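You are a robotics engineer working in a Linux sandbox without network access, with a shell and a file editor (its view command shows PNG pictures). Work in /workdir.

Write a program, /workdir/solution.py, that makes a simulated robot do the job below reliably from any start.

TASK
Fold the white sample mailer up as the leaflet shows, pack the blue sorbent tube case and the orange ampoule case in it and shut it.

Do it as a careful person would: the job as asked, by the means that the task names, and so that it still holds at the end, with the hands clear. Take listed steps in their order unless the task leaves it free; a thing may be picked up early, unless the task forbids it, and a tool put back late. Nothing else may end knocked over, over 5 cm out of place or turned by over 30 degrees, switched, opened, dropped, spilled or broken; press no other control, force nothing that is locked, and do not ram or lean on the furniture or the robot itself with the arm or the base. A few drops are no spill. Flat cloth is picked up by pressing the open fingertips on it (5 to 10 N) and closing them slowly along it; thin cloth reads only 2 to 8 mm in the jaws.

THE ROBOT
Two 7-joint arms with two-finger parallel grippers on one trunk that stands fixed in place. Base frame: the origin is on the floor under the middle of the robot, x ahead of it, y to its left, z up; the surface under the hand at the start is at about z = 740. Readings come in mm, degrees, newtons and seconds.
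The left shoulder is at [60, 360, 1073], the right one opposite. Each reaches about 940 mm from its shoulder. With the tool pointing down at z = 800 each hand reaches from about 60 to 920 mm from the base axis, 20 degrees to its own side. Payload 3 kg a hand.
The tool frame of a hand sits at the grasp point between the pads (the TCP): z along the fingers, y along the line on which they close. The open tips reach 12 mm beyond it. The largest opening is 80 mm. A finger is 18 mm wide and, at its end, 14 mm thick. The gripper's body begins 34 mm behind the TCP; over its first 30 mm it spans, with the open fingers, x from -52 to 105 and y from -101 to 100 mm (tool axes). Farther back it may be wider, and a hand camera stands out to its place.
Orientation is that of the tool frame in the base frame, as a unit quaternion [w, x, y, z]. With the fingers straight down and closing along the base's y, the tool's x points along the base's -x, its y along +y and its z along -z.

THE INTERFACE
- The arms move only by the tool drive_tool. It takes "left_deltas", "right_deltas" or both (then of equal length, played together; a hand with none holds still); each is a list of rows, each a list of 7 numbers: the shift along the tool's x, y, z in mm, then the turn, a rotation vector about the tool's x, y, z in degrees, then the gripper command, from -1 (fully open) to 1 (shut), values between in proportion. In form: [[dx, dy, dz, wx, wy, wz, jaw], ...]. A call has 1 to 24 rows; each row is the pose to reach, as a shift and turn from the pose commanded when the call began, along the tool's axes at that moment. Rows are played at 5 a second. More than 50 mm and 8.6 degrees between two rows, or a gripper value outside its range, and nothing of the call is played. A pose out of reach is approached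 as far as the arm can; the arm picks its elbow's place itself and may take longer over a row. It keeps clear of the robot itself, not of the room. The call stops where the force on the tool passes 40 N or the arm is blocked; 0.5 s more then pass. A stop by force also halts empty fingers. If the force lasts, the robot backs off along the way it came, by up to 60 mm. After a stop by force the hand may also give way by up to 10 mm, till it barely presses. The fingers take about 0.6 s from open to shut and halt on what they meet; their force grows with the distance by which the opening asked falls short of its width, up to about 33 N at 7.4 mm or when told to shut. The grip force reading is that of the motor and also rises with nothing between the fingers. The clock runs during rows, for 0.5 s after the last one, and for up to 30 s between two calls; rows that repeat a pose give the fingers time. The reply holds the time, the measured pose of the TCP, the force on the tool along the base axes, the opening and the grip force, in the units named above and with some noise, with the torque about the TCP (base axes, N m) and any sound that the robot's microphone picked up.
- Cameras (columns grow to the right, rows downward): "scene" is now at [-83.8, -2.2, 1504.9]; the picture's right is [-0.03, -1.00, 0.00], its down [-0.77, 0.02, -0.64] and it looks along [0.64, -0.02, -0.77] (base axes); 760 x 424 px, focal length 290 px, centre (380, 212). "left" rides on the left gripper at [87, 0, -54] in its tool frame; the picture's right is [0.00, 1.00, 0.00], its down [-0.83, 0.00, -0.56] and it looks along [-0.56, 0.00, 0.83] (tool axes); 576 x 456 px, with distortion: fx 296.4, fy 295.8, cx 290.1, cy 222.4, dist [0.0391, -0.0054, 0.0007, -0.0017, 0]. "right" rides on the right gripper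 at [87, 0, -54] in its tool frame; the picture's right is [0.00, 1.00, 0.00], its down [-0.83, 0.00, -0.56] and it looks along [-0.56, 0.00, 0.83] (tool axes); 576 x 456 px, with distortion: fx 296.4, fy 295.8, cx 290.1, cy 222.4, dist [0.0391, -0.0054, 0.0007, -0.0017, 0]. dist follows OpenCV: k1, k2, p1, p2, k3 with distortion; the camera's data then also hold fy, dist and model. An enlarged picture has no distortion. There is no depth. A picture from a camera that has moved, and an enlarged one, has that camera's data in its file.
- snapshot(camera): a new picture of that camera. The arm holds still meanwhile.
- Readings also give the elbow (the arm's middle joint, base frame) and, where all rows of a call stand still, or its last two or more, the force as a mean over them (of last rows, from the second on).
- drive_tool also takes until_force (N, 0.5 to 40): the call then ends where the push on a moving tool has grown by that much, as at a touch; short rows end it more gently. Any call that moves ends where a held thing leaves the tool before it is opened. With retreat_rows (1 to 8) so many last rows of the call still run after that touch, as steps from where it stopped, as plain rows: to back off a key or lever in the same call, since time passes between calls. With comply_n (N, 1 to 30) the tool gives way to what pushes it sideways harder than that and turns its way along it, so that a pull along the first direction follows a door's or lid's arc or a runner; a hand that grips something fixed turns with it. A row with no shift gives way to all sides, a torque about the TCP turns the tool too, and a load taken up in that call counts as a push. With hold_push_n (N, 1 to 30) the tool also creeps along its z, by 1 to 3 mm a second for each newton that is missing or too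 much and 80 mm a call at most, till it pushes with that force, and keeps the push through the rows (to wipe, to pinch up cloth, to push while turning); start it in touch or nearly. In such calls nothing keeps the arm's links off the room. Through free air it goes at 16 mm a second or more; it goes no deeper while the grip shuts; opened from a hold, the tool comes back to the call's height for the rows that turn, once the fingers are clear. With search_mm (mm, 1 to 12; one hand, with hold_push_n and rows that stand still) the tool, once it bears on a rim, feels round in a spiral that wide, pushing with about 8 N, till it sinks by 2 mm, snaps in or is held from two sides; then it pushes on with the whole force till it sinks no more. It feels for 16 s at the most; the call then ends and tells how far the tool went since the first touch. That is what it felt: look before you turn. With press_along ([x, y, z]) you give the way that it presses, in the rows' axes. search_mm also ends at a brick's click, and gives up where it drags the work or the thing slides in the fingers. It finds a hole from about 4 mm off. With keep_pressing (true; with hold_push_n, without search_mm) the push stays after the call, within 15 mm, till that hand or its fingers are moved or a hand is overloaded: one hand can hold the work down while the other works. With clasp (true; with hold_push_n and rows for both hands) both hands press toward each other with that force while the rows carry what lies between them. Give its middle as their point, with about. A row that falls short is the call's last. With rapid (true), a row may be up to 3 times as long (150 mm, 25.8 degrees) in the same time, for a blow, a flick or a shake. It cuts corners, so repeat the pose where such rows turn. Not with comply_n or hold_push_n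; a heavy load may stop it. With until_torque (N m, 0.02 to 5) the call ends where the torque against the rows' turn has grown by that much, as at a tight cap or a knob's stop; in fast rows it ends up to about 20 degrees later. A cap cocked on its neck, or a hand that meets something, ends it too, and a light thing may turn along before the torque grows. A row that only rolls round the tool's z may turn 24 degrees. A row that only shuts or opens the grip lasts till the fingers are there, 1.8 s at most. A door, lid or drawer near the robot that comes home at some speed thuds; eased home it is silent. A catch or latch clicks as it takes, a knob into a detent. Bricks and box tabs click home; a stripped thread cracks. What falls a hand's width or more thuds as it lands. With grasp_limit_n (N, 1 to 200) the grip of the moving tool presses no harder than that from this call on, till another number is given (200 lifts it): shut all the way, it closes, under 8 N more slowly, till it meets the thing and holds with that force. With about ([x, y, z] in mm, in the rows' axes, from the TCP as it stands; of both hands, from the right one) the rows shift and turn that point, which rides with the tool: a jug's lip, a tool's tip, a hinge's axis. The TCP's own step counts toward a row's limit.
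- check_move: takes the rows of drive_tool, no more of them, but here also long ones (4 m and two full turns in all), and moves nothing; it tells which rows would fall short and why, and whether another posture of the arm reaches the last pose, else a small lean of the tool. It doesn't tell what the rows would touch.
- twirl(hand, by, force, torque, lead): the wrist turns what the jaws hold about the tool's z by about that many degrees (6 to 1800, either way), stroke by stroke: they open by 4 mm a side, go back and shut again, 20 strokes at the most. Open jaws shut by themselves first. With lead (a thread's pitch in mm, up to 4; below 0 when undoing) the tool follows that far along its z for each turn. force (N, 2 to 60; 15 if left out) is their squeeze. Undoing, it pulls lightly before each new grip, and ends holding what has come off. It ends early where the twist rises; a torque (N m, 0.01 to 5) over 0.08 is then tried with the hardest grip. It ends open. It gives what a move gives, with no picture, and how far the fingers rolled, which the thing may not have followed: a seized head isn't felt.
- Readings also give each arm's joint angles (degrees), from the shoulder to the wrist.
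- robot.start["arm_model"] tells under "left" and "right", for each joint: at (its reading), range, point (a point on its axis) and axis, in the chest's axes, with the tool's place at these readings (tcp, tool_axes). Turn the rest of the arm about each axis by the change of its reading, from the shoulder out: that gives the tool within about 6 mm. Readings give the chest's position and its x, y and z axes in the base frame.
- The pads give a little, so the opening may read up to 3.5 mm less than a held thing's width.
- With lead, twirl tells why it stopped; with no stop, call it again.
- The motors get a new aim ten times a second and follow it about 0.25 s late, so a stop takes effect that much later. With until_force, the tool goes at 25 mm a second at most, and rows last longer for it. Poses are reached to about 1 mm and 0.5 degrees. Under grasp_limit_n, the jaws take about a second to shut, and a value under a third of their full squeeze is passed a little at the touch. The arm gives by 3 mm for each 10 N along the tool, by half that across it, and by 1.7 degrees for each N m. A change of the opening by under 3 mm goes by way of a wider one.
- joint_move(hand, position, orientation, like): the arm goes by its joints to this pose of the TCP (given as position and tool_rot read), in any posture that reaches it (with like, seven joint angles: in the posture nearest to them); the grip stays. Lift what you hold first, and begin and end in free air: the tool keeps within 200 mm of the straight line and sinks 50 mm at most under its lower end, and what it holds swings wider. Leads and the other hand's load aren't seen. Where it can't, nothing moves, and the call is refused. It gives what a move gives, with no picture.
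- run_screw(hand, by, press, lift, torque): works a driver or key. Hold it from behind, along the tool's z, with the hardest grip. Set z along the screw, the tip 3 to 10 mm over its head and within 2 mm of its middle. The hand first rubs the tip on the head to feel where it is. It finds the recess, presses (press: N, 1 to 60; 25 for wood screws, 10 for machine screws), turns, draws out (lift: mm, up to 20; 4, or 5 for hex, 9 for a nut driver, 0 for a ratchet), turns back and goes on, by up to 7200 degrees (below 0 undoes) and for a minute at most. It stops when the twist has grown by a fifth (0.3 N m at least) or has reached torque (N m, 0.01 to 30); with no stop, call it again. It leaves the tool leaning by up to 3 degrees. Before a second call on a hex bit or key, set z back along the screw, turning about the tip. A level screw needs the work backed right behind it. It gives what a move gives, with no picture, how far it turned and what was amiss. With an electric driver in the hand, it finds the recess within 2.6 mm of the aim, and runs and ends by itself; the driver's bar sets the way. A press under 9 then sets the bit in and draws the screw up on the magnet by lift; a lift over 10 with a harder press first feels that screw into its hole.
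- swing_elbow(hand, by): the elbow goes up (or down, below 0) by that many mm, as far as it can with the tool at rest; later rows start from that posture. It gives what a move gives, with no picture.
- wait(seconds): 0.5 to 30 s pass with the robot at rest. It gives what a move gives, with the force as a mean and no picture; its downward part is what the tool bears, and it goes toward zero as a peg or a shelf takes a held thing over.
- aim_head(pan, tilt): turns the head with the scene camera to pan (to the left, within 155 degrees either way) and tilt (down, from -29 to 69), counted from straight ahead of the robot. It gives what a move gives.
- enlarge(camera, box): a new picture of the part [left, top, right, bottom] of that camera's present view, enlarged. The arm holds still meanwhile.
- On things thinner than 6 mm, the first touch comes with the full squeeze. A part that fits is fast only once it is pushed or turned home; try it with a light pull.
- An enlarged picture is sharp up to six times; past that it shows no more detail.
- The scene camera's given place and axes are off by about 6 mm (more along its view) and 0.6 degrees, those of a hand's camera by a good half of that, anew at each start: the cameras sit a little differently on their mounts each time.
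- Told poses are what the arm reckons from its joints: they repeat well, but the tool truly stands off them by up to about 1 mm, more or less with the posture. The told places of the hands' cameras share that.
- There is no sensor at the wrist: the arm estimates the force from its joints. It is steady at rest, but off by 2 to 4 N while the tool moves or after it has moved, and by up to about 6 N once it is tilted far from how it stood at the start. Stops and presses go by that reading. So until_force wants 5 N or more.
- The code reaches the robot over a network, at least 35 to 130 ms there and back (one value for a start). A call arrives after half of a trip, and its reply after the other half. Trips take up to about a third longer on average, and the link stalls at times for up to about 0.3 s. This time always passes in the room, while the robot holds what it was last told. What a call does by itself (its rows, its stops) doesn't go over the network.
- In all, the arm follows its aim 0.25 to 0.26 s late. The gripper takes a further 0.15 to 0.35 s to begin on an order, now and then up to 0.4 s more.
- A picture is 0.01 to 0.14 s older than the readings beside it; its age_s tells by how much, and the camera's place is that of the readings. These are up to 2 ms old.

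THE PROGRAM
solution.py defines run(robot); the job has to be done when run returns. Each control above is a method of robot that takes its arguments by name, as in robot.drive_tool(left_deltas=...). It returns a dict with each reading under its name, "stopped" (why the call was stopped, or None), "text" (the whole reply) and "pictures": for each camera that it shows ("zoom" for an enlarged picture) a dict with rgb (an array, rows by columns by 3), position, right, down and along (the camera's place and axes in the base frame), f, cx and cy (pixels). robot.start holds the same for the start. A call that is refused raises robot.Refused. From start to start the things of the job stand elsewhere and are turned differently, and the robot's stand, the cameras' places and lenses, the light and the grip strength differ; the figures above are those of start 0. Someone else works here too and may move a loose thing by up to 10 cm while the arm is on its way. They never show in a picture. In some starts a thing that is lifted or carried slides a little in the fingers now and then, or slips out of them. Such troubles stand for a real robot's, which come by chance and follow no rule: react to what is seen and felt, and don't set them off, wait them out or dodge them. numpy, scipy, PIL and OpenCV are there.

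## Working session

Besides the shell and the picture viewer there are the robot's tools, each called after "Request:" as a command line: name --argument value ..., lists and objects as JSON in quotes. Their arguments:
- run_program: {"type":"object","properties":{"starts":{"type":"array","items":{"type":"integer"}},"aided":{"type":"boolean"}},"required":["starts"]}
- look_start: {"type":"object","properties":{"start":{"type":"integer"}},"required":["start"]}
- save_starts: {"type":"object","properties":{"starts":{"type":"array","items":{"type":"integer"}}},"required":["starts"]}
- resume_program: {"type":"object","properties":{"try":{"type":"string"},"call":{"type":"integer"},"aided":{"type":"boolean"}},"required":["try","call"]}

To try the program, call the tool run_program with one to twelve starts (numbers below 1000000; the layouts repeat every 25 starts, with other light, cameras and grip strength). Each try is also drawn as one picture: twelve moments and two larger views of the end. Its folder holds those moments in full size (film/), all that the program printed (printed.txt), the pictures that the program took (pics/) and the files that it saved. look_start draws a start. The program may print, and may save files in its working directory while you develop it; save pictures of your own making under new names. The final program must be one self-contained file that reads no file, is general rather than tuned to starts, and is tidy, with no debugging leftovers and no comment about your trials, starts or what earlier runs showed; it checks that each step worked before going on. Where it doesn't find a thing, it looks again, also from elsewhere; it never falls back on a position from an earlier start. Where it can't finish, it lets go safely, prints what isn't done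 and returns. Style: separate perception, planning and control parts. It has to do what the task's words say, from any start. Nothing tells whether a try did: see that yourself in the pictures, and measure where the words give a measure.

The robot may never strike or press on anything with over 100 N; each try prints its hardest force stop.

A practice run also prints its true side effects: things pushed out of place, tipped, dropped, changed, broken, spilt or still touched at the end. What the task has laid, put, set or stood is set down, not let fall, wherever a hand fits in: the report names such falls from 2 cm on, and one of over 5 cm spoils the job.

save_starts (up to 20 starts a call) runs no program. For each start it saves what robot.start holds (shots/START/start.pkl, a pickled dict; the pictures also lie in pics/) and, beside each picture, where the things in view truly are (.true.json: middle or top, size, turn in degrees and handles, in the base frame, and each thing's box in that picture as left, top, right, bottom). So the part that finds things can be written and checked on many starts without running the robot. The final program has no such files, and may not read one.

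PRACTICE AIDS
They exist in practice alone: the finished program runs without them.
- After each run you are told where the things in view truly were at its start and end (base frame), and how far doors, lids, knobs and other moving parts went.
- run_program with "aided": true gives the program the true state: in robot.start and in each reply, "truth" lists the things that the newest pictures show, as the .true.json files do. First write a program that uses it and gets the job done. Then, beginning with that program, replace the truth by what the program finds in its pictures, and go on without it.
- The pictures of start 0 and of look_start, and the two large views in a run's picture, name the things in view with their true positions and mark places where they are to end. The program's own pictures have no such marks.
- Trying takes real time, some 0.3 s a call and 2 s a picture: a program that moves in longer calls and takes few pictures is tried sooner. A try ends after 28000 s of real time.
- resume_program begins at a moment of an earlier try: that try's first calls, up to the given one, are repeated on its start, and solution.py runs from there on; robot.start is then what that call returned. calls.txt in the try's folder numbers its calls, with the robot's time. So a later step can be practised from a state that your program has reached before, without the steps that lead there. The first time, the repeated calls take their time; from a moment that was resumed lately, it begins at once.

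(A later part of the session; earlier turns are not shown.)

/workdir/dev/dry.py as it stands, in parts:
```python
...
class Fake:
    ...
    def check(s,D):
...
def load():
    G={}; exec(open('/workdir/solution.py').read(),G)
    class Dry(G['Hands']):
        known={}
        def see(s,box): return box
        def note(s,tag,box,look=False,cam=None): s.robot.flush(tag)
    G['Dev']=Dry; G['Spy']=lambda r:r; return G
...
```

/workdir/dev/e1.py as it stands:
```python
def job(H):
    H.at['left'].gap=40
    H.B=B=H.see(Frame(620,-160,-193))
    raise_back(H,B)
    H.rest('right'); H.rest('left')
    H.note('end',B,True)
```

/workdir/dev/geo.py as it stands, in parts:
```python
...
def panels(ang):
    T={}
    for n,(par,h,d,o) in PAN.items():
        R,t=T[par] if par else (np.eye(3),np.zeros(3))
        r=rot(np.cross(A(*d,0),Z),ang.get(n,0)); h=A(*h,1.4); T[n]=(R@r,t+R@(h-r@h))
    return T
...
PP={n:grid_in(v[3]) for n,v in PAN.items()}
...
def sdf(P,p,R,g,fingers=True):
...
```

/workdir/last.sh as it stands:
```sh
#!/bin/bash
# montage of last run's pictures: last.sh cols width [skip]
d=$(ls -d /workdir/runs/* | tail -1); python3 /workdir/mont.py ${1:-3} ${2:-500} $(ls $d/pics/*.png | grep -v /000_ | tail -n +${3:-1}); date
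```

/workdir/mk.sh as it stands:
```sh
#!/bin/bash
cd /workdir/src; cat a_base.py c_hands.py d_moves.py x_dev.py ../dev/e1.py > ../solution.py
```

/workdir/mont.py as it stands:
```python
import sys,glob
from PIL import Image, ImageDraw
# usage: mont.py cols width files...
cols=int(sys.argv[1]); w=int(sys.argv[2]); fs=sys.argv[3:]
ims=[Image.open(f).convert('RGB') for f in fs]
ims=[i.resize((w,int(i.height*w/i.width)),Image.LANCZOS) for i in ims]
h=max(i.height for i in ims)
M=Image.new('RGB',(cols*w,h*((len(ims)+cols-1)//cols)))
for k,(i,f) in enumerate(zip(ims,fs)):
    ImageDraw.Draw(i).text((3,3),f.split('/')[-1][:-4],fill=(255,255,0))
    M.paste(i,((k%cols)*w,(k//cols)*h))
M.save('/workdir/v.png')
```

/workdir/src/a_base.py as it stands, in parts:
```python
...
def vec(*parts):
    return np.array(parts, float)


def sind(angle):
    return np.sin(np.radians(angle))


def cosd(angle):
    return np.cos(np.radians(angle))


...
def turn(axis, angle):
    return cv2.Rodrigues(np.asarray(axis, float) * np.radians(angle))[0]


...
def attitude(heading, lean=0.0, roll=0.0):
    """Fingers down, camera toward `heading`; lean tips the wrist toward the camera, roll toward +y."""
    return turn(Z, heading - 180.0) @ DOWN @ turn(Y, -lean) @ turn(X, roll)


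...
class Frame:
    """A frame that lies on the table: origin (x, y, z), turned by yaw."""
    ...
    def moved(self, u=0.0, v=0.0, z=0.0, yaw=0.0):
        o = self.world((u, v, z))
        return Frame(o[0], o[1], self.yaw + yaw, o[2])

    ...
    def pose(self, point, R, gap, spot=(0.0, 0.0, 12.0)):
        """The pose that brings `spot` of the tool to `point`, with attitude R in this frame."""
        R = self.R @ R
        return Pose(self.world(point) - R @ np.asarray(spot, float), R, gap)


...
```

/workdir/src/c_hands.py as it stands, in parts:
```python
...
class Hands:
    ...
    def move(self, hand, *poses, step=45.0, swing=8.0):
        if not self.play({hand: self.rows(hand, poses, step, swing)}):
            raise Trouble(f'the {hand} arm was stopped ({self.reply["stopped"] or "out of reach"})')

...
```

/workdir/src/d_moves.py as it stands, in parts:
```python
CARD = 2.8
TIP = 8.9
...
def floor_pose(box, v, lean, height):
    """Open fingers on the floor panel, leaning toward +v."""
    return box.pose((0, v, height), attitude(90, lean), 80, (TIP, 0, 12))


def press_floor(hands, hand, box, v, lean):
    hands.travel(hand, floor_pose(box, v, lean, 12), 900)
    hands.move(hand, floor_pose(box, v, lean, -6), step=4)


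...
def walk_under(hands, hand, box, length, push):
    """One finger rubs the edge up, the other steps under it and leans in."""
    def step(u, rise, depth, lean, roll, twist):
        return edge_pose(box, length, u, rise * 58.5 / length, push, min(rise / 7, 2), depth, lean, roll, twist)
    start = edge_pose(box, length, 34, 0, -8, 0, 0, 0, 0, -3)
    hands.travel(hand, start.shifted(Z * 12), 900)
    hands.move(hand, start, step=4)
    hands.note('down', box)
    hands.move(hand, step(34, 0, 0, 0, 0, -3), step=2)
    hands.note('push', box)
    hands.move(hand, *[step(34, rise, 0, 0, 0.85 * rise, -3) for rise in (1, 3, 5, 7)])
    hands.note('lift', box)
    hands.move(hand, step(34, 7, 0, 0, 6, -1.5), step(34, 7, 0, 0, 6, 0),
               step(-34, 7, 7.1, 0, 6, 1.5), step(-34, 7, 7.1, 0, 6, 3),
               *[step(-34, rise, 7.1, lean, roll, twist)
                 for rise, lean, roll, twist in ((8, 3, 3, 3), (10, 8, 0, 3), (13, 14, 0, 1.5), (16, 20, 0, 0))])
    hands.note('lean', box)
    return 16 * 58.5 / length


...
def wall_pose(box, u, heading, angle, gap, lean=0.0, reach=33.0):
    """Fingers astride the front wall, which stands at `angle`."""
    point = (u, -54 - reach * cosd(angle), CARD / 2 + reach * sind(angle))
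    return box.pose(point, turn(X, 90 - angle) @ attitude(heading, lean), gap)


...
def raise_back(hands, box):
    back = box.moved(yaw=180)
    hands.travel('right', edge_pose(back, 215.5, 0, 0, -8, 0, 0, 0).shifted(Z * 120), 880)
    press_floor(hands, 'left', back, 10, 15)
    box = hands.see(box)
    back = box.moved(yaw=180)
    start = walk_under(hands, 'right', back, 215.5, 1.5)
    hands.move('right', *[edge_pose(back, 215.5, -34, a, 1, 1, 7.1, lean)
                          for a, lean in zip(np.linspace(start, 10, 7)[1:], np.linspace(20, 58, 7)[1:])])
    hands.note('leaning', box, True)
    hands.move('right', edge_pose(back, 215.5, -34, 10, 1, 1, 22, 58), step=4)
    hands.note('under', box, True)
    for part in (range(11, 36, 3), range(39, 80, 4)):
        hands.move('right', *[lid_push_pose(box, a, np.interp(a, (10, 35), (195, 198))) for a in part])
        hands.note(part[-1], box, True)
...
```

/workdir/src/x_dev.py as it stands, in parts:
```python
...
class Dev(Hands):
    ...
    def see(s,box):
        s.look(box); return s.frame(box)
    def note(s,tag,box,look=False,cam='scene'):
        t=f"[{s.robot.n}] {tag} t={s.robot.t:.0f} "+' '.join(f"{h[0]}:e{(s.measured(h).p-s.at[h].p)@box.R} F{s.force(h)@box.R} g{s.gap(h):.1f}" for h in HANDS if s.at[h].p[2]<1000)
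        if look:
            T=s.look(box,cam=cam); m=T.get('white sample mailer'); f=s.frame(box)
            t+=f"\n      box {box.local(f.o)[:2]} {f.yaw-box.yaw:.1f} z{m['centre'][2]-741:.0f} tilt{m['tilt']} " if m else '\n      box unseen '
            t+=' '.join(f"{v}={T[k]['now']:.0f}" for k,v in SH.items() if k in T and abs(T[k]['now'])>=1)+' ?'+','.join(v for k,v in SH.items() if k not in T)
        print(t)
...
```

```bash
cd /workdir && ls runs && ls runs/029* && cat runs/029*/printed.txt && tail -20 runs/029*/calls.txt | cut -c1-200 && cat runs/027*/printed.txt | tail -40
```

```text
003_start0
004_start0
005_start0
006_start0
007_start0
008_start0
009_start0
010_start0
011_start0
012_start0
013_start0
014_start22
015_start0
016_start22
017_start22
018_start22
019_start22
020_start22
021_start10
022_start10
023_start10
024_start0
025_start0
026_start0
027_start0
028_start0
029_start0
calls.txt
film
film.png
log.pkl
pics
printed.txt
solution.py
[9] down t=70 l:e[ 2.  -0.1  8.9] F[-4.   1.  13.9] g80.0 r:e[ 0.3 -1.   0.5] F[-0.8 -0.6  0.1] g40.0
[10] push t=72 l:e[ 2.  -0.1  8.9] F[-3.4  0.8 14. ] g80.0 r:e[ 0.2 -1.9  0.7] F[ 1.6 -2.7 -1.9] g40.1
[11] lift t=73 l:e[ 2.1 -0.1  8.9] F[-3.1  0.1 13.3] g80.0 r:e[ 0.2 -1.8  1.2] F[-0.  -1.6  1.4] g40.1
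   > 12 stopped in row 6 (left hand): the force on the tool passed its limit at 40 N (the readings are from after the stop); the commanded pose is now the measured one
TROUBLE the right arm was stopped (stopped in row 6 (left hand): the force on the tool passed its limit at 40 N (the readings are from after the stop); the commanded pose is now the measured one)
[12] trouble t=75 l:e[-2.5  0.8  9.3] F[1.1 0.7 1. ] g80.0 r:e[0. 0. 0.] F[-0.4  2.1 -0.5] g40.0
      box [-2.8 -2.9] -0.5 z0 tilt0 F=83 ?li,rt,ri,lw
18 39.3 s drive_tool
19 39.6 s enlarge
20 43.8 s drive_tool
21 52.4 s wait
22 52.5 s enlarge
23 54.9 s drive_tool
24 56.1 s drive_tool
25 56.2 s snapshot
26 56.3 s enlarge
27 61.7 s drive_tool
28 63.3 s drive_tool
29 65.5 s drive_tool
30 67.1 s drive_tool
31 67.2 s enlarge
32 69.0 s drive_tool
33 70.2 s drive_tool
34 71.8 s drive_tool
35 73.2 s drive_tool
36 74.8 s drive_tool
37 74.9 s enlarge
[13] lift t=28 l:e[ 0.2 -2.3 -0.8] F[-1.  -6.8 -1.5] g39.9 r:e[-0.7  0.8  8.6] F[ 5.4  0.8 20.6] g80.0
[14] lean t=30 l:e[-0.8 -3.3 -0.8] F[-1.6 -8.2 -0.6] g40.0 r:e[-1.2  1.5  8.5] F[ 3.7  3.5 20.4] g80.0
[15] 120 t=35 l:e[ 0.2 -0.5  1.7] F[ 1.1 -3.5  3.8] g40.0 r:e[-1.3  1.6  8.5] F[ 3.  3. 20.] g80.0
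      box [-0.9  1.1] 0.0 z0 tilt0 F=118 ?T,li,ri,rw
[18] free t=37 l:e[-0.2  0.4 -0.2] F[ 0.  -0.4  0.3] g40.0 r:e[ 0.7  0.7 -0. ] F[-0.5 -1.8 -2.4] g80.0
      box [-1.5 49.5] 0.0 z1 tilt0 F=63 ?T,lt,li,ri
[21] 140 t=48 l:e[ 0.3 -0.1 -0.2] F[ 0.7 -1.4  1.6] g40.0 r:e[ 0.7  0.8 -0.1] F[-0.3 -0.2 -0.8] g80.0
      box [-1.6 63.2] 0.0 z1 tilt0 F=59 ?T,lt,li,ri
[23] front up t=50 l:e[ 0.3 -0.2 -0.7] F[ 0.1 -0.8  2. ] g40.0 r:e[ 0.5  1.  -0.3] F[-1.6 -0.2 -0.7] g80.0
      box [-1.6 63.2] 0.0 z1 tilt0 F=59 ?T,lt,li,ri
[31] down t=64 l:e[ 1.5 -0.7  8.8] F[-2.2  2.2 14.3] g80.0 r:e[-0.4 -0.8  0.1] F[-0.8 -0.2  1.3] g40.0
[32] push t=65 l:e[ 1.5 -0.8  8.8] F[-1.3  2.1 14.6] g80.0 r:e[-0.4 -1.8  0.7] F[ 0.9 -2.8  1.9] g40.1
[33] lift t=67 l:e[ 1.5 -0.8  8.8] F[-2.1  3.1 14.3] g80.0 r:e[-0.8 -1.4  0.9] F[ 0.2 -1.9  0.2] g40.1
[34] lean t=69 l:e[ 1.8 -0.3  8.8] F[-2.7  4.  14.2] g80.0 r:e[-0.5 -1.8  0.7] F[ 1.8 -5.9 -0.5] g40.0
[34] under t=69 l:e[-1.8  0.3  8.8] F[ 2.7 -4.  14.2] g80.0 r:e[0.5 1.8 0.7] F[-1.8  5.9 -0.5] g40.0
      box [-1.5  0.4] 0.0 z0 tilt0 F=59 B=3 L=3 ?lt,li,rt,ri
[36] 50 t=73 l:e[-2.1 -0.1  9. ] F[ 1.  -1.4 13.5] g80.0 r:e[ 1.   0.8 -0. ] F[-2.   0.6 -2. ] g40.0
      box [-1.4 -0.2] 0.0 z0 tilt0 F=59 B=28 L=25 T=6 ?lt,li,rt,ri
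   > 38 right hand out of reach, approached as far as the arm can: row 14 (row 14: the arm would meet the other arm; short by 7.0 mm and 0.0 degrees)
   > 38 the left wrist leant on something, up to 9 N
   > 39 the left wrist leant on something, up to 9 N
[39] 110 t=81 l:e[-2.4 -0.2  8.9] F[ 3.  -0.2 13.9] g80.0 r:e[0.  9.9 3.5] F[0.1 8.8 2.1] g40.1
      box [-2. -0.] 0.0 z0 tilt0 F=59 B=88 L=26 ?lt,li,rt,ri
   > 41 the left wrist leant on something, up to 8 N
[41] free t=83 l:e[-2.4 -0.1  8.9] F[-0.4 -2.7 12.5] g80.0 r:e[0.5 7.2 2.2] F[-0.2 -0.6 -2.8] g40.0
      box [-2. -0.] 0.0 z0 tilt0 F=59 B=45 L=12 T=1 ?li,ri,lw,rw
[48] pinched t=97 r:e[0.8 7.1 2.1] F[-2.7  1.1 -2.6] g2.3
      box [0. 0.] 0.0 z6 tilt6 F=59 B=42 L=10 T=-1 ?lfe,rfe,li,ri
[50] 100 t=99 r:e[-0.1  6.7  4.7] F[0.1 0.3 5.6] g2.3
      box [ -1.6 -26.9] 0.0 z0 tilt0 F=59 B=72 L=25 T=4 ?lt,li,rt,ri
[52] 120 t=102 r:e[-0.3  5.7  4.6] F[ 0.9 -1.3  7.9] g2.4
      box [ -1.4 -27.1] 0.0 z0 tilt0 F=59 B=74 L=52 T=-4 ?lt,li,rt,ri
[54] 142 t=104 r:e[0.1 6.5 4.8] F[ 1.1 -1.5  7.3] g2.4
      box [ -1.2 -27.5] 0.0 z0 tilt0 F=59 B=84 L=70 T=-10 ?lt,li,rt,ri
[57] back t=115 r:e[0.9 6.5 1.8] F[-0.  -0.9  0.1] g2.3
      box [ -0.3 -26. ] 0.0 z5 tilt4 F=59 B=46 L=36 ?lfe,rfe,li,ri
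[61] placed t=123 
      box [  6.8 -33.2] 0.0 z0 tilt0 F=59 B=46 L=37 ?lt,li,rt,ri
[63] end t=127 
      box [  6.9 -33.2] 0.0 z0 tilt0 F=59 B=46 L=37 ?lfe,lbe,lo,lt,li,lw
```

View /workdir/start0/pics/000_scene.png

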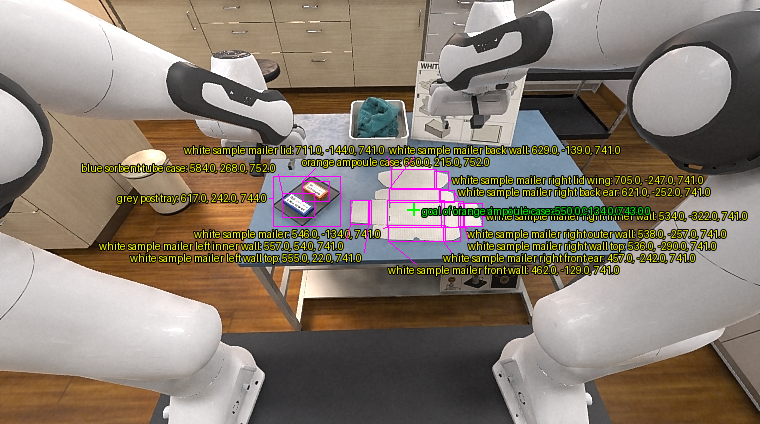

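```bash
cd /workdir && cat dev/dry.py && cat dev/dry_from.py && cat dev/geo.py && cat dev/arm.py
```

```text
import sys; sys.path.insert(0,'/workdir/dev')
import geo, numpy as np
from scipy.spatial.transform import Rotation as Rot
class Fake:
    class Refused(Exception): pass
    def __init__(s,start=None,verbose=True):
        S=start or geo.S0; s.q={h:np.array(S[h+'_joint angles'],float) for h in('left','right')}
        s.P={h:(np.array(S[h+'_position'],float),geo.q2R(S[h+'_tool_rot']),80.) for h in s.q}
        s.t=0; s.start=s.reply(); s.worst={}; s.B=None; s.ang=None; s.skip=(); s.obst=[]
    def reply(s):
        r={'t':s.t,'stopped':None,'text':''}
        for h,(p,R,g) in s.P.items():
            r.update({h+'_position':list(p),h+'_tool_rot':geo.R2q(R),h+'_finger_gap':max(g,2.),h+'_force':[0,0,0],h+'_joint angles':list(s.q[h])})
        return r
    def rec(s,k,v,info=''):
        if k not in s.worst or v<s.worst[k][0]: s.worst[k]=(v,info)
    def wait(s,seconds): s.t+=seconds; return s.reply()
    def drive_tool(s,**kw):
        D={h:kw[h+'_deltas'] for h in s.q if h+'_deltas' in kw}; P0=dict(s.P); n=len(next(iter(D.values()))); assert n<=24
        for i in range(n):
            for h,d in D.items():
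                d=np.array(d[i]); p0,R0,_=P0[h]; p=p0+R0@d[:3]; R=R0@Rot.from_rotvec(d[3:6],degrees=True).as_matrix()
                assert np.linalg.norm(p-s.P[h][0])<=50.01 and np.degrees(Rot.from_matrix(s.P[h][1].T@R).magnitude())<=8.61,'row too long'
                s.P[h]=(p,R,40*(1-d[6])); a=geo.ARM[h]
                q,e,_=a.ik(p,R,s.q[h],it=9)
                if e>1: q,e,_=a.ik(p,R,q,it=30)
                s.q[h]=q; m=np.minimum(q-a.lim[:,0],a.lim[:,1]-q); m[3]=min(m[3],q[3]-24)
                s.rec(h[0]+':joint',m.min() if e<1 else -e,f'q{m.argmin()+1}')
            s.check(D)
        s.t+=n*.2+.7; return s.reply()
    def check(s,D):
        near=np.linalg.norm(s.P['left'][0]-s.P['right'][0])<330
        o=geo.check(s.P if near else {h:s.P[h] for h in D},s.B,None,s.q if near else None)
        if not near:
            S={h:geo.arm_spheres(geo.ARM[h],q) for h,q in s.q.items()}; a,b=S['left'],S['right']
            o['arms']=((np.linalg.norm(a[:,None,:3]-b[None,:,:3],axis=2)-a[:,3:]-b[:,3]).min(),'')
        for k,v in o.items(): s.rec(k,v[0],v[1])
        if s.ang is not None:
            for h in D:
                if s.P[h][0][2]>1005: continue
                for n,(Rr,t) in geo.panels(s.ang).items():
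                    if n in s.skip: continue
                    d,k,_=geo.sdf((geo.PP[n]@Rr.T+t)@s.B.R.T+s.B.o,*s.P[h],'upper'); s.rec(h[0]+':card',d-1.4,k+'-'+n)
    def flush(s,tag):
        lim={'joint':15,'table':6,'armtable':15,'card':6,'hands':20,'arms':30}
        t=' '.join(f'{k}={v[0]:.0f}({v[1]})' for k,v in s.worst.items() if v[0]<lim[k.split(':')[-1]])
        if t: print(f'{tag} t={s.t:.0f}',t)
        s.worst={}
def load():
    G={}; exec(open('/workdir/solution.py').read(),G)
    class Dry(G['Hands']):
        known={}
        def see(s,box): return box
        def note(s,tag,box,look=False,cam=None): s.robot.flush(tag)
    G['Dev']=Dry; G['Spy']=lambda r:r; return G
if __name__=='__main__':
    G=load(); r=Fake(); G['job'](G['Dev'](r)); r.flush('end'); print(r.t)
from dry import *
import pickle,sys
L=pickle.load(open(f'/workdir/runs/{sys.argv[1]}/log.pkl','rb')); r0=[r for r in L if r['n']<=int(sys.argv[2])][-1]
G=load(); r=Fake(r0); G['job'](G['Dev'](r)); r.flush('end'); print(r.t)
import sys,warnings; sys.path.insert(0,'/workdir/dev'); warnings.simplefilter('ignore')
from arm import *
from PIL import Image,ImageDraw
def mirror(o,su=1,sv=1): return [(u*su,v*sv) for u,v in o]
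def rect(u0,u1,v0,v1): return [(u0,v0),(u1,v0),(u1,v1),(u0,v1)]
EAR=[(90,110.5),(115,109),(139.5,95),(139.5,61),(135.5,57),(90,57)]
PAN={'base':(None,(0,0),(1,0),rect(-93.2,93.2,-54,54)),
 'F':('base',(0,-54),(0,-1),rect(-90,90,-112.5,-54)),'B':('base',(0,54),(0,1),rect(-90,90,54,113)),
 'L':('B',(0,113),(0,1),rect(-82.3,82.3,113,217.7)),'T':('L',(0,217.7),(0,1),[(-77.5,217.7),(77.5,217.7),(77.5,250),(71,263),(56,269.5),(-56,269.5),(-71,263),(-77.5,250)])}
for s,n in((-1,'l'),(1,'r')):
    PAN[n+'fe']=('F',(90*s,0),(s,0),mirror(EAR,s,-1)); PAN[n+'be']=('B',(90*s,0),(s,0),mirror(EAR,s))
    PAN[n+'o']=('base',(93.2*s,0),(s,0),mirror(rect(93.2,152.3,-55.5,55.5),s)); PAN[n+'t']=(n+'o',(152.3*s,0),(s,0),mirror(rect(152.3,159.2,-51.7,51.7),s))
    PAN[n+'i']=(n+'t',(159.2*s,0),(s,0),mirror([(159.2,-51.7),(216,-48.5),(219,-39),(219,39),(216,48.5),(159.2,51.7)],s))
    PAN[n+'w']=('L',(82.3*s,0),(s,0),mirror([(82.3,115),(100,122),(118,137),(132,159),(132,193),(82.3,210)],s))
def panels(ang):
    T={}
    for n,(par,h,d,o) in PAN.items():
        R,t=T[par] if par else (np.eye(3),np.zeros(3))
        r=rot(np.cross(A(*d,0),Z),ang.get(n,0)); h=A(*h,1.4); T[n]=(R@r,t+R@(h-r@h))
    return T
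def grid_in(o,d=5):
    o=np.array(o,np.float32); u,v=np.meshgrid(np.arange(o[:,0].min(),o[:,0].max(),d),np.arange(o[:,1].min(),o[:,1].max(),d))
    P=[p for p in np.c_[u.ravel(),v.ravel()] if cv2.pointPolygonTest(o,(float(p[0]),float(p[1])),False)>0]
    for a,b in zip(o,np.roll(o,-1,0)): P+=list(np.linspace(a,b,int(np.linalg.norm(b-a)/3)+2))
    P=np.array(P); return np.c_[P,np.full(len(P),1.4)]
PP={n:grid_in(v[3]) for n,v in PAN.items()}
def hand_boxes(g):
    B={'body':(-20,20,-102,102,46,112),'top':(-32,32,-45,45,85,125),'block':(-52,-20,-17,17,56,95),'cam':(76,112,-14,14,61,94),'stalk':(20,85,-7,7,80,112),'l7':(-44,44,-44,44,115,170),'knob':(-22,22,-100,100,112,160)}
    for s,n in((1,'+'),(-1,'-')):
        for k,(w,x,h0,h1) in enumerate(((14,8.9,0,14),(19,9.5,14,26),(26,10.5,26,46))):
            y=sorted((s*g/2,s*(g/2+w))); B[f'f{n}{k}']=(-x,x,*y,h0,h1)
    return {n:(A(b[0]+b[1],b[2]+b[3],24-b[4]-b[5])/2,A(b[1]-b[0],b[3]-b[2],b[5]-b[4])/2) for n,b in B.items()}
def sdf(P,p,R,g,fingers=True):
    Q=(P-p)@R; best=(1e9,None,0)
    for n,(c,e) in hand_boxes(g).items():
        if n[0]=='f' and (not fingers or (fingers=='upper' and n[2]!='2')): continue
        if n=='l7': q=np.c_[np.hypot(Q[:,0],Q[:,1])-44,np.abs(Q[:,2]-c[2])-e[2]]
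        else: q=np.abs(Q-c)-e
        d=np.linalg.norm(np.maximum(q,0),axis=1)+np.minimum(q.max(1),0); i=d.argmin()
        if d[i]<best[0]: best=(d[i],n,i)
    return best
_hp={}
def hand_pts(g):
    g=round(g/4)*4
    if g not in _hp:
        P=[];N=[]
        for n,(c,e) in hand_boxes(g).items():
            if n=='l7': q=np.array([(44*cosd(a),44*sind(a),z) for a in range(0,360,15) for z in(-e[2],0,e[2])])
            else:
                q=np.stack(np.meshgrid(*[np.linspace(-x,x,max(2,int(x/5)+1)) for x in e]),-1).reshape(-1,3); q=q[(np.abs(np.abs(q)-e)<1e-6).sum(1)>=2]
            P.append(c+q); N+=[n]*len(q)
        _hp[g]=np.vstack(P),N
    return _hp[g]
def arm_spheres(a,q):
    t,R,P,Ax=a.fk(q); z=R[:,2]; j7=t-z*207; S=[]
    for k in np.linspace(-10,40,3): S.append((*(j7-z*k),46))
    for k in np.linspace(0,1,4): S.append((*(j7+(P[5]-j7)*k),50))
    sg=1 if a.h=='left' else -1
    for k in (-20,30,80): S.append((*(P[5]+BULGE*sg*Ax[5]*k),50))
    for k in np.linspace(.25,1,6): S.append((*(P[5]+(P[3]-P[5])*k+BULGE*sg*Ax[5]*60*max(0,1-k*1.6)),58))
    return np.array(S)
BULGE=-1
def check(poses,B,ang=None,qs=None,fingers='upper'):
    """poses: {hand:(p,R,gap)} world. returns dict of clearances"""
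    out={}
    W={h:(hand_pts(g)[0]@R.T+p,hand_pts(g)[1]) for h,(p,R,g) in poses.items()}
    for h,(p,R,g) in poses.items():
        P,N=W[h]; m=np.array([n[0]!='f' for n in N]); i=np.where(m,P[:,2],1e9).argmin(); out[h[0]+':table']=(P[i,2]-740,N[i])
        if ang is not None:
            best=(1e9,)
            for n,(Rr,t) in panels(ang).items():
                d,k,_=sdf((PP[n]@Rr.T+t)@B.R.T+B.o,p,R,g,fingers)
                if d-1.4<best[0]: best=(d-1.4,k+'-'+n)
            out[h[0]+':card']=best
    if len(poses)==2:
        d1,n1,i1=sdf(W['left'][0],*poses['right']); d2,n2,i2=sdf(W['right'][0],*poses['left'])
        out['hands']=min((d1,W['left'][1][i1]+'/'+n1),(d2,n2+'/'+W['right'][1][i2]))
    if qs:
        S={h:arm_spheres(ARM[h],q) for h,q in qs.items()}
        for h in S: out[h[0]+':armtable']=((S[h][:,2]-S[h][:,3]).min()-740,'')
        if len(S)==2:
            a,b=S['left'],S['right']; d=(np.linalg.norm(a[:,None,:3]-b[None,:,:3],axis=2)-a[:,3:]-b[:,3]).min()
            for h,o in(('left','right'),('right','left')):
                d=min(d,(np.linalg.norm(S[h][:,None,:3]-W[o][0][None,::3],axis=2)-S[h][:,3:]).min())
            out['arms']=(d,'')
    return out
ARM={h:Arm(h) for h in('left','right')}
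def solve(h,p,R,q=None):
    a=ARM[h]; best=None
    seeds=[q] if q is not None else [a.at+A(0,0,0,0,0,0,d) for d in(0,80,-90,-170)]
    for s in seeds:
        qq,e,P=a.ik(p,R,s,it=25 if q is not None else 50)
        m=min((qq-a.lim[:,0])[[0,1,2,4,5,6]].min(),(a.lim[:,1]-qq).min(),qq[3]-24)
        sc=m-e*10-abs(qq[2])*.1
        if best is None or sc>best[0]: best=(sc,qq,e,m)
    return best[1:]
def report(tag,poses,B,ang=None,qs=None):
    qs=qs if qs is not None else {}; s=''
    for h,(p,R,g) in poses.items():
        qs[h],e,m=solve(h,p,R,qs.get(h)); s+=f" {h[0]}q{np.round(qs[h]).astype(int)}"+(f' ERR{e:.0f}' if e>1 else '')
    o=check(poses,B,ang,{h:qs[h] for h in poses})
    print(tag,s,'|',' '.join(f'{k}={v[0]:.0f}({v[1]})' for k,v in o.items() if v[0]<(30 if k in('hands','arms') else 12)))
    return qs
def draw(scenes,B,s=0.9):
    ims=[]
    for poses,ang in scenes:
        row=[]
        for ax in((0,1),(0,2),(1,2)):
            im=Image.new('RGB',(int(560*s),int(400*s)),'white'); D=ImageDraw.Draw(im)
            f=lambda P:[(280*s+x*s,(380-y if ax[1]==2 else 240-y)*s) for x,y in P[:,list(ax)]]
            for n,(R,t) in panels(ang).items():
                o=np.c_[np.array(PAN[n][3]),np.full(len(PAN[n][3]),1.4)]@R.T+t; D.polygon(f(o),outline='black')
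            for h,(p,R,g) in poses.items():
                for n,(c,e) in hand_boxes(g).items():
                    V=np.array([(i,j,k) for i in(-1,1) for j in(-1,1) for k in(-1,1)])*e+c
                    Q=np.array(f((V@R.T+p-B.o)@B.R),np.float32); D.polygon([tuple(x) for x in cv2.convexHull(Q)[:,0]],outline='red' if h=='left' else 'blue')
            row.append(np.array(im))
        ims.append(np.hstack(row))
    Image.fromarray(np.vstack(ims)).save('/workdir/v.png')
import pickle,sys
exec(open('/workdir/dev/lib.py').read())
S0=pickle.load(open('/workdir/shots/0/start.pkl','rb'))
class Arm:
    def __init__(s,h,S=S0):
        m=S['arm_model'][h]; s.h=h; s.at=A(*m['at']); s.lim=np.array(m['range']); s.pt=np.array(m['point'])+S['chest position']; s.ax=np.array([unit(a) for a in m['axis']])
        s.tcp=np.array(m['tcp'])+S['chest position']; s.R=np.array(m['tool_axes']).T
    def fk(s,q):
        R=np.eye(3); t=np.zeros(3); P=[];Ax=[]
        for p,a,d in zip(s.pt,s.ax,np.radians(q-s.at)):
            P.append(R@p+t); Ax.append(R@a)
            r=cv2.Rodrigues(a*d)[0]; t=t+R@(p-r@p); R=R@r
        return R@s.tcp+t,R@s.R,np.array(P),np.array(Ax)
    def ik(s,p,R,q,it=60,w=0.02):
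        q=np.array(q,float); mid=s.lim.mean(1); span=s.lim[:,1]-s.lim[:,0]
        for i in range(it):
            t,Rt,P,Ax=s.fk(q); e=np.r_[(p-t)/300,cv2.Rodrigues(R@Rt.T)[0].ravel()]
            Jm=np.r_[np.cross(Ax,t-P).T/300,Ax.T]
            Ji=Jm.T@np.linalg.inv(Jm@Jm.T+1e-4*np.eye(6))
            x=(q-mid)/span*2
            gq=np.sign(x)*np.maximum(np.abs(x)-0.8,0)*2; gq[2]+=np.radians(q[2])*0.5
            dq=Ji@e-(np.eye(7)-Ji@Jm)@gq*(i<it-4)
            dq*=min(1,0.3/np.abs(dq).max())
            q=np.clip(q+np.degrees(dq),s.lim[:,0]+2,s.lim[:,1]-2)
        t,Rt,P,Ax=s.fk(q)
        return q,np.linalg.norm(p-t)+3*np.degrees(np.linalg.norm(cv2.Rodrigues(R@Rt.T)[0])),P
if __name__=='__main__':
    a=Arm('right')
    for y in (-100,-200,-300):
      for x in (350,500):
        q=a.at
        for al in (120,90,60,30,0):
            c=A(x,y,741); d=A(-np.cos(np.radians(al)),0,np.sin(np.radians(al)))
            R=frame(-d,np.cross(-d,-Y)); p=c+d*45
            q,e,P=a.ik(p,R,q); 
            if al in(120,0): print(x,y,al,R[:,0],q,round(e,1),'elbow',P[3],'wrist',P[5])
```

```bash
cd /workdir && python3 -c "
import pickle
L=pickle.load(open('runs/029_start0/log.pkl','rb'))
for r in L[-6:]:
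    print(r['n'],r['t'],r['left_joint angles'],r['left_position'],r['left_force'],r['left_elbow'])
    print('    ',r['right_joint angles'],r['right_position'],r['right_force'],r['right_elbow'])
print(L[-1]['text'])
"; ./last.sh 2 700
```

```text
6 67.1 [24.3, 63.9, 22.4, 72.4, -9.3, 40.5, -63.0] [623.0, -154.7, 756.8] [-4.7, 4.0, 13.9] [336.0, 200.9, 1143.9]
     [6.1, 11.9, -14.5, 137.5, 5.3, 31.1, 90.7] [553.8, -437.7, 872.8] [-1.1, 0.4, 0.2] [204.9, -365.0, 1366.0]
8 69.0 [24.3, 64.0, 22.4, 72.2, -9.3, 40.6, -63.0] [623.4, -155.0, 756.8] [-3.8, 2.3, 13.9] [336.0, 200.1, 1142.8]
     [1.9, 28.2, -9.0, 134.9, 13.7, 17.5, 82.0] [553.3, -439.6, 765.0] [0.9, -0.3, 1.2] [281.0, -365.0, 1313.0]
9 70.2 [24.3, 64.0, 22.4, 72.2, -9.3, 40.6, -63.0] [623.4, -155.0, 756.8] [-3.7, 1.9, 13.9] [336.1, 201.0, 1143.2]
     [1.2, 30.2, -8.2, 134.3, 14.3, 16.1, 81.4] [552.9, -440.7, 752.5] [-0.9, -0.4, 0.1] [290.0, -367.1, 1304.9]
10 71.8 [24.3, 64.0, 22.4, 72.3, -9.3, 40.6, -63.0] [623.4, -155.0, 756.8] [-3.1, 1.6, 14.0] [336.1, 201.0, 1143.2]
     [2.4, 30.2, -8.4, 134.2, 14.3, 16.2, 82.8] [554.9, -432.3, 752.7] [0.9, -3.0, -1.9] [289.9, -362.1, 1305.0]
11 73.2 [24.3, 64.0, 22.4, 72.3, -9.3, 40.6, -63.1] [623.5, -155.0, 756.8] [-3.0, 0.8, 13.3] [336.1, 201.0, 1143.2]
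     [1.5, 29.2, -6.7, 137.8, 15.9, 7.7, 81.2] [553.9, -431.9, 757.8] [-0.4, -1.6, 1.4] [286.2, -364.1, 1308.9]
12 74.8 [24.3, 63.9, 22.5, 72.2, -9.3, 40.7, -63.0] [623.7, -155.8, 757.2] [-1.2, -0.4, 1.0] [335.8, 200.0, 1142.9]
     [1.7, 29.3, -6.7, 137.7, 18.3, 8.1, 84.7] [552.6, -433.2, 755.8] [-0.1, -2.1, -0.5] [286.0, -363.0, 1309.0]
t: 74.8
left_position: [623.7, -155.8, 757.2]
left_tool_rot: [0.08, 0.779, 0.614, -0.102]
left_force: [-1.2, -0.4, 1.0]
left_ft_torque: [0.3, -0.09, 0.14]
left_finger_gap: 80.0
left_grip_force: 0.0
left_joint angles: [24.3, 63.9, 22.5, 72.2, -9.3, 40.7, -63.0]
left_elbow: [335.8, 200.0, 1142.9]
right_position: [552.6, -433.2, 755.8]
right_tool_rot: [0.036, 0.801, 0.596, 0.032]
right_force: [-0.1, -2.1, -0.5]
right_ft_torque: [0.15, 0.12, 0.07]
right_finger_gap: 40.0
right_grip_force: 0.0
right_joint angles: [1.7, 29.3, -6.7, 137.7, 18.3, 8.1, 84.7]
right_elbow: [286.0, -363.0, 1309.0]
right joints allow a turn about the tool's z of: [70.0, -360.0]
chest position: [-0.1, -0.5, 1073.1]
chest axes: [[1.0, -0.0001, -0.0001], [0.0001, 1.0, 0.0006], [0.0001, -0.0006, 1.0]]
head pan, tilt: [-1.5, 50.5]
stops so far: 1, the hardest at 40 N
stopped in row 6 (left hand): the force on the tool passed its limit at 40 N (the readings are from after the stop); the commanded pose is now the measured one
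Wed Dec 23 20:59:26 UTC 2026
```

View /workdir/runs/029_start0/film.png

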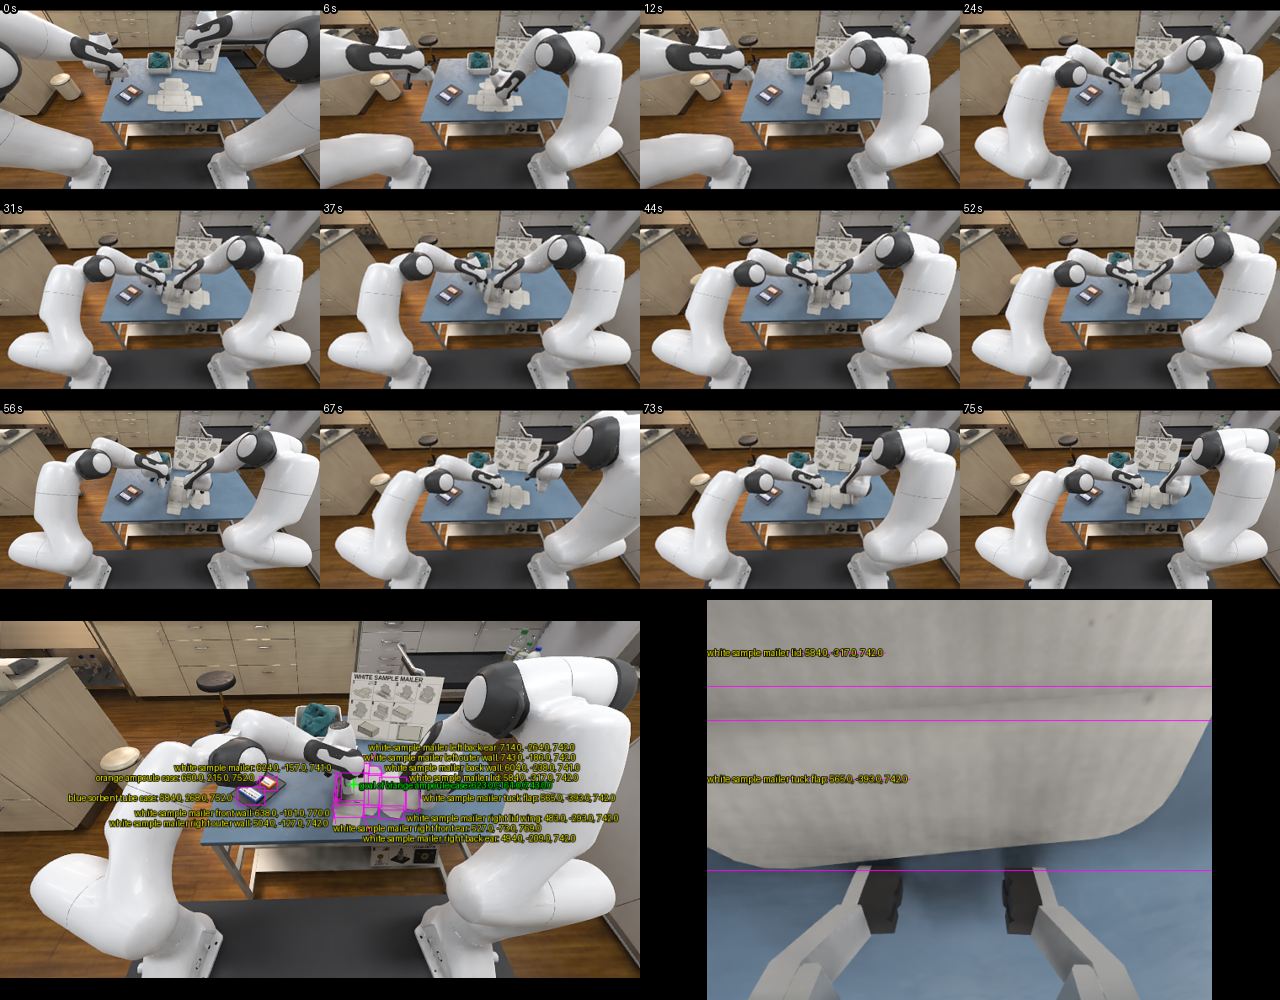

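```bash
cd /workdir && python3 - <<'E'
s=open('src/d_moves.py').read()
s=s.replace("""    hands.move(hand, step(34, 7, 0, 0, 6, -1.5), step(34, 7, 0, 0, 6, 0),
               step(-34, 7, 7.1, 0, 6, 1.5), step(-34, 7, 7.1, 0, 6, 3),
               *[step""","""    hands.move(hand, step(34, 7, 0, 0, 6, -1.5), step(34, 7, 0, 0, 6, 0))
    hands.note('even', box, True)
    hands.move(hand, step(-34, 7, 7.1, 0, 6, 1.5), step(-34, 7, 7.1, 0, 6, 3))
    hands.note('swapped', box, True)
    hands.move(hand, *[step""")
s=s.replace("""    press_floor(hands, 'left', back, 10, 15)
    box = hands.see(box)
    back = box.moved(yaw=180)
    start = walk_under(hands, 'right', back, 215.5, 1.5)""","""    press_floor(hands, 'left', back, 10, 15)
    box = hands.see(box)
    back = box.moved(yaw=180)
    start = walk_under(hands, 'right', back, 215.5, 2.0)""")
s=s.replace("hands.move(hand, floor_pose(box, v, lean, -6), step=4)","hands.move(hand, floor_pose(box, v, lean, -9), step=4)")
open('src/d_moves.py','w').write(s)
E
./mk.sh
```

```text
(no output)
```

Request:
resume_program --try "028_start0" --call 24 --aided true

```text
start 0: the program ran to its end; ended at 125 s after 44 calls; force stops 0; side effects: none; picture: runs/030_start0/film.png
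truly, at the start (base frame, mm): white sample mailer middle [546.0, -134.0, 741.0], turned -93.0 degrees; blue sorbent tube case middle [584.0, 268.0, 752.0], turned 52.0 degrees; white sample mailer inside top [550.0, -134.0, 743.0], turned -93.0 degrees; orange ampoule case middle [650.0, 215.0, 752.0], turned 52.0 degrees; grey post tray middle [617.0, 242.0, 744.0], turned 52.0 degrees; white sample mailer right back ear middle [621.0, -252.0, 741.0], turned to 0.0 degrees (shut 90.0, open 0.0); white sample mailer right outer wall middle [538.0, -257.0, 741.0], turned to -0.0 degrees (shut 90.0, open 0.0); white sample mailer right wall top middle [536.0, -290.0, 741.0], turned to 0.0 degrees (shut 90.0, open 0.0); white sample mailer right lid wing middle [705.0, -247.0, 741.0], turned to 0.0 degrees (shut 90.0, open 0.0); white sample mailer right inner wall middle [534.0, -322.0, 741.0], turned to 0.0 degrees (shut 90.0, open 0.0); white sample mailer back wall middle [629.0, -139.0, 741.0], turned to -0.0 degrees (shut 90.0, open 0.0); white sample mailer left inner wall middle [557.0, 54.0, 741.0], turned to 0.0 degrees (shut 90.0, open 0.0); white sample mailer right front ear middle [457.0, -242.0, 741.0], turned to -0.0 degrees (shut 90.0, open 0.0); white sample mailer lid middle [711.0, -144.0, 741.0], turned to -0.0 degrees (shut 90.0, open 0.0); white sample mailer left wall top middle [555.0, 22.0, 741.0], turned to 0.0 degrees (shut 90.0, open 0.0); white sample mailer front wall middle [462.0, -129.0, 741.0], turned to 0.0 degrees (shut 90.0, open 0.0)
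truly, at the end (base frame, mm): white sample mailer middle [622.0, -158.0, 741.0], turned 167.0 degrees; blue sorbent tube case middle [584.0, 268.0, 752.0], turned 52.0 degrees; white sample mailer inside top [621.0, -162.0, 743.0], turned 167.0 degrees; orange ampoule case middle [650.0, 215.0, 752.0], turned 52.0 degrees; white sample mailer tuck flap middle [602.0, -243.0, 928.0], turned to 1.5 degrees (shut 90.0, open 0.0); white sample mailer right lid wing middle [504.0, -207.0, 852.0], turned to 0.1 degrees (shut 90.0, open 0.0); white sample mailer lid middle [605.0, -231.0, 851.0], turned to 1.3 degrees (shut 90.0, open 0.0); grey post tray middle [617.0, 242.0, 744.0], turned 52.0 degrees; white sample mailer left lid wing middle [705.0, -255.0, 852.0], turned to 0.1 degrees (shut 90.0, open 0.0); white sample mailer right back ear middle [497.0, -190.0, 769.0], turned to -1.1 degrees (shut 90.0, open 0.0); white sample mailer back wall middle [608.0, -216.0, 771.0], turned to 78.7 degrees (shut 90.0, open 0.0)
truly, parts that move: white sample mailer right back ear turns from 90 (shut) to 0 (open) degrees: 0 at the start, -3.4 to 0.2 on the way, -1.1 at the end; white sample mailer right outer wall turns from 90 (shut) to 0 (open) degrees: -0 at the start, -0.2 to 0.1 on the way, 0.1 at the end; white sample mailer right wall top turns from 90 (shut) to 0 (open) degrees: 0 at the start, -0.6 to 0 on the way, -0.5 at the end; white sample mailer right lid wing turns from 90 (shut) to 0 (open) degrees: 0 at the start, 0 to 0.1 on the way, 0.1 at the end; white sample mailer right inner wall turns from 90 (shut) to 0 (open) degrees: 0 at the start, 0 to 0.7 on the way, 0.5 at the end; white sample mailer back wall turns from 90 (shut) to 0 (open) degrees: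 -0 at the start, -0 to 136.9 on the way, 78.7 at the end; white sample mailer left inner wall turns from 90 (shut) to 0 (open) degrees: 0 at the start, 0 to 0 on the way, 0 at the end; white sample mailer right front ear turns from 90 (shut) to 0 (open) degrees: -0 at the start, -0.9 to -0 on the way, -0.9 at the end
 2.1 -0.2 11.7] F[-6.3  1.7 19.1] g80.0 r:e[ 0.5 -2.3  1.3] F[ 1.7 -5.1 -1. ] g40.1
[12] even t=75 l:e[ 2.1 -0.1 11.7] F[-6.1  2.4 18.2] g80.0 r:e[-0.  -3.1  0.7] F[ 2.3 -7.2  0.5] g40.0
      box [0.6 0.1] -179.5 z0 tilt0 F=83 B=1 L=1 ?lt,li,rt,ri
[14] swapped t=76 l:e[ 2.3  0.1 11.7] F[-6.9  3.8 19.8] g80.0 r:e[ 0.2 -2.4  0.5] F[-0.8 -6.7 -0.4] g40.0
      box [0.6 0.1] -179.5 z0 tilt0 F=83 B=1 L=2 ?li,rt,ri,lw
[16] lean t=77 l:e[ 2.6  0.9 11.5] F[-5.6  5.9 21.2] g80.0 r:e[ 0.9 -1.9  2.3] F[ 1.6 -7.2 -0.1] g40.1
[17] leaning t=79 l:e[-2.8 -1.1 11.5] F[ 4.5 -5.7 20.2] g80.0 r:e[-0.3  0.4  1. ] F[-0.7 -0.1 -4.5] g40.0
      box [-1.3 -1.4] 0.5 z0 tilt0 F=83 B=6 L=5 T=1 ?lt,li,rt,ri
[19] under t=81 l:e[-2.8 -1.1 11.5] F[ 4.5 -5.4 19.9] g80.0 r:e[-0.4  4.2  1.6] F[ 0.7  8.2 -2. ] g40.1
      box [-1.3 -1.4] 0.5 z0 tilt0 F=83 B=6 L=6 T=2 ?lt,li,rt,ri
[21] 35 t=83 l:e[-2.9 -1.1 11.5] F[ 4.  -4.2 20.2] g80.0 r:e[-0.2  0.1  0.5] F[-0.5  0.8 -4. ] g40.0
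      box [-1.3 -1.4] 0.5 z0 tilt0 F=83 B=25 L=13 T=4 ?lt,li,rt,ri
[23] 79 t=86 l:e[-2.9 -1.  11.5] F[ 2.9 -4.9 20.3] g80.0 r:e[0.1 0.3 0.5] F[-1.1  1.6 -1.7] g40.0
      box [-1.3 -1.4] 0.5 z0 tilt0 F=83 B=70 L=11 T=4 ?lt,li,rt,ri
[26] free t=90 l:e[-0.4 -0.3 -0.4] F[-0.1  0.7  0.9] g80.0 r:e[-0.3  0.1  0.8] F[ 0.2  0.3 -4.3] g40.0
      box [ 0. -1.] 0.6 z0 tilt0 F=83 B=29 T=1 ?lt,li,rt,ri
[29] held t=96 l:e[-0.2  0.1  8.6] F[ 3.1 -3.5 22. ] g59.7 r:e[-0.   0.1  1.1] F[-1.6  1.1 -2.2] g40.0
      box [-0.1 -0.8] 0.6 z1 tilt0 F=83 B=29 T=1 ?lfe,lo,lt,li
[31] 79 t=99 l:e[-0.2  0.1  8.6] F[ 4.5 -4.  23. ] g59.7 r:e[0.4 0.  0.4] F[-1.6  1.5 -1.3] g40.0
      box [-0.  -1.1] 0.6 z1 tilt0 F=83 B=73 L=8 T=1 ?lfe,lo,lt,li
[33] 111 t=101 l:e[-0.3  0.2  8.6] F[ 3.8 -3.6 22. ] g59.8 r:e[0.1 0.5 0.4] F[-0.3 -0.4  0.2] g40.1
      box [-0.  -1.1] 0.6 z1 tilt0 F=83 B=105 L=8 T=1 ?lfe,lo,lt,li
[35] 146 t=104 l:e[-0.3  0.2  8.6] F[ 2.7 -3.  20.9] g59.8 r:e[0.1 0.4 0.6] F[-0.3  0.8  0.8] g40.0
      box [-0.  -1.1] 0.6 z1 tilt0 F=83 B=136 L=13 T=2 rbe=-2 ?lbe,lo,lt,li
[37] held t=112 l:e[-0.4  0.3  8.6] F[ 2.4 -3.4 20.7] g59.8 r:e[0.2 0.  0.8] F[-0.4  0.3  0.6] g40.0
      box [-0.3 -1.1] 0.6 z1 tilt0 F=83 B=137 L=12 T=2 rbe=-3 ?lbe,lo,lt,li
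[40] back up t=116 l:e[-0.3 -0.5 -0.4] F[-1.2 -1.1  0.7] g60.0 r:e[-0.3 -0.6  0.1] F[-1.   1.4 -1.6] g40.0
      box [-0.  -1.1] 0.6 z0 tilt0 F=83 B=79 L=1 T=2 lbe=-1 rbe=-1 ?lfe,lo,lt,li
[43] end t=125 
      box [-1.1 -0.9] 0.1 z0 tilt0 B=79 L=1 T=2 rbe=-1 ?F,lfe,rfe,lbe,lo,lt,li,ro,rt,ri
```

```bash
cd /workdir && cat > dev/ears.py <<'E'
from dry import *
G=load(); globals().update({k:v for k,v in G.items() if not k.startswith('__') and k not in('load',)})
def touch(box,point,normal,R,gap=0.0,finger=0):
    half=vec(TIP,7.0 if finger else 14.0,0); into=-np.asarray(normal)@R
    spot=half*np.tanh(3*into); spot=spot+into*(np.abs(into)@half-into@spot)+vec(0,finger*(gap/2+7),12)
    return box.pose(np.asarray(point)+np.asarray(normal)*CARD/2,R,gap,spot)
def ear_touch(box,side,wall,stand,a,R,r=36,z=30):
    tilt=turn(X,-wall*(90-stand))
    p=vec(side*90,wall*54,1.4)+tilt@vec(side*r*cosd(a),-wall*r*sind(a),z)
    return touch(box,p,tilt@vec(side*sind(a),wall*cosd(a),0),R)
B=Frame(580,-220,-90)
def clear(poses,ang,skip=()):
    o=geo.check({h:(p.p,p.R,p.gap) for h,p in poses.items()},B,None)
    p=poses['right']; 
    for n,(Rr,t) in geo.panels(ang).items():
        d,k,_=geo.sdf((geo.PP[n]@Rr.T+t)@B.R.T+B.o,p.p,p.R,p.gap,'upper' if n in skip else True); o[n]=(d-1.4,k)
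    return ' '.join(f'{k}={v[0]:.0f}({v[1]})' for k,v in o.items() if v[0]<14 and not k.startswith('l:'))
hold=wall_pose(B,-45,180,83,3,20)
if __name__=='__main__':
  for roll in (-10,-20):
    print('front, roll',roll)
    for a in (-15,0,45,90,120,148):
        print(a,clear({'left':hold,'right':ear_touch(B,1,-1,83,a,attitude(-90,0,roll))},dict(F=83,B=79,rfe=max(a,0)),('rfe',)))
  for lean in (8,15):
    print('back V',lean)
    for a in (30,45,60,90,120,148):
        print(a,clear({'left':hold,'right':ear_touch(B,1,1,79,a,attitude(-90,lean,-15))},dict(F=83,B=79,rfe=90,rbe=a),('rbe',)))
  print('back side')
  for a in (-15,0,30,60,90,105,120):
        print(a,clear({'left':hold,'right':ear_touch(B,1,1,79,a,attitude(180,-55),z=28)},dict(F=83,B=79,rfe=90,rbe=max(a,0)),('rbe',)))
  print(attitude(-90,0,-20)[:,2])
E
python3 dev/ears.py
```

```text
front, roll -10
-15 F=7(f+2) rfe=6(f+2)
0 rfe=2(f+2)
45 rfe=3(f+2)
90 rfe=3(f+2)
120 rfe=6(f+2)
148 hands=2(block/body) rfe=6(f+2)
front, roll -20
-15 F=13(f+2) rfe=7(f+2)
0 rfe=5(f+2)
45 rfe=6(f+2)
90 rfe=4(f+2)
120 rfe=7(f+2)
148 hands=8(block/body) rfe=6(f+2)
back V 8
30 L=7(body) rbe=6(f+2) rw=2(block)
45 rbe=6(f+2) rw=-3(block)
60 rbe=6(f+2) rw=-8(block)
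90 rbe=7(f+2) rw=2(block)
120 L=8(block) rbe=9(f+2) rw=5(block)
148 L=-4(block) rbe=10(f+2) rw=-4(block)
back V 15
30 rbe=7(f+2) rw=1(block)
45 rbe=8(f+2) rw=-4(block)
60 rbe=8(f+2) rw=-1(block)
90 rbe=9(f+2) rw=9(block)
120 F=13(cam) rbe=11(f+2) rw=11(block)
148 F=4(cam) L=4(block) rfe=6(cam) rbe=12(f+2) rw=1(block)
back side
-15 rbe=4(f-2) rw=-10(cam)
0 rbe=6(f-2) rw=-8(cam)
30 rbe=8(f-2) ri=13(block) rw=5(cam)
60 
90 rw=10(body)
105 rfe=6(f-1) rw=5(body)
120 rfe=3(f-1) rbe=13(f+2) rw=-1(body)
[-0.3 -0.  -0.9]
```

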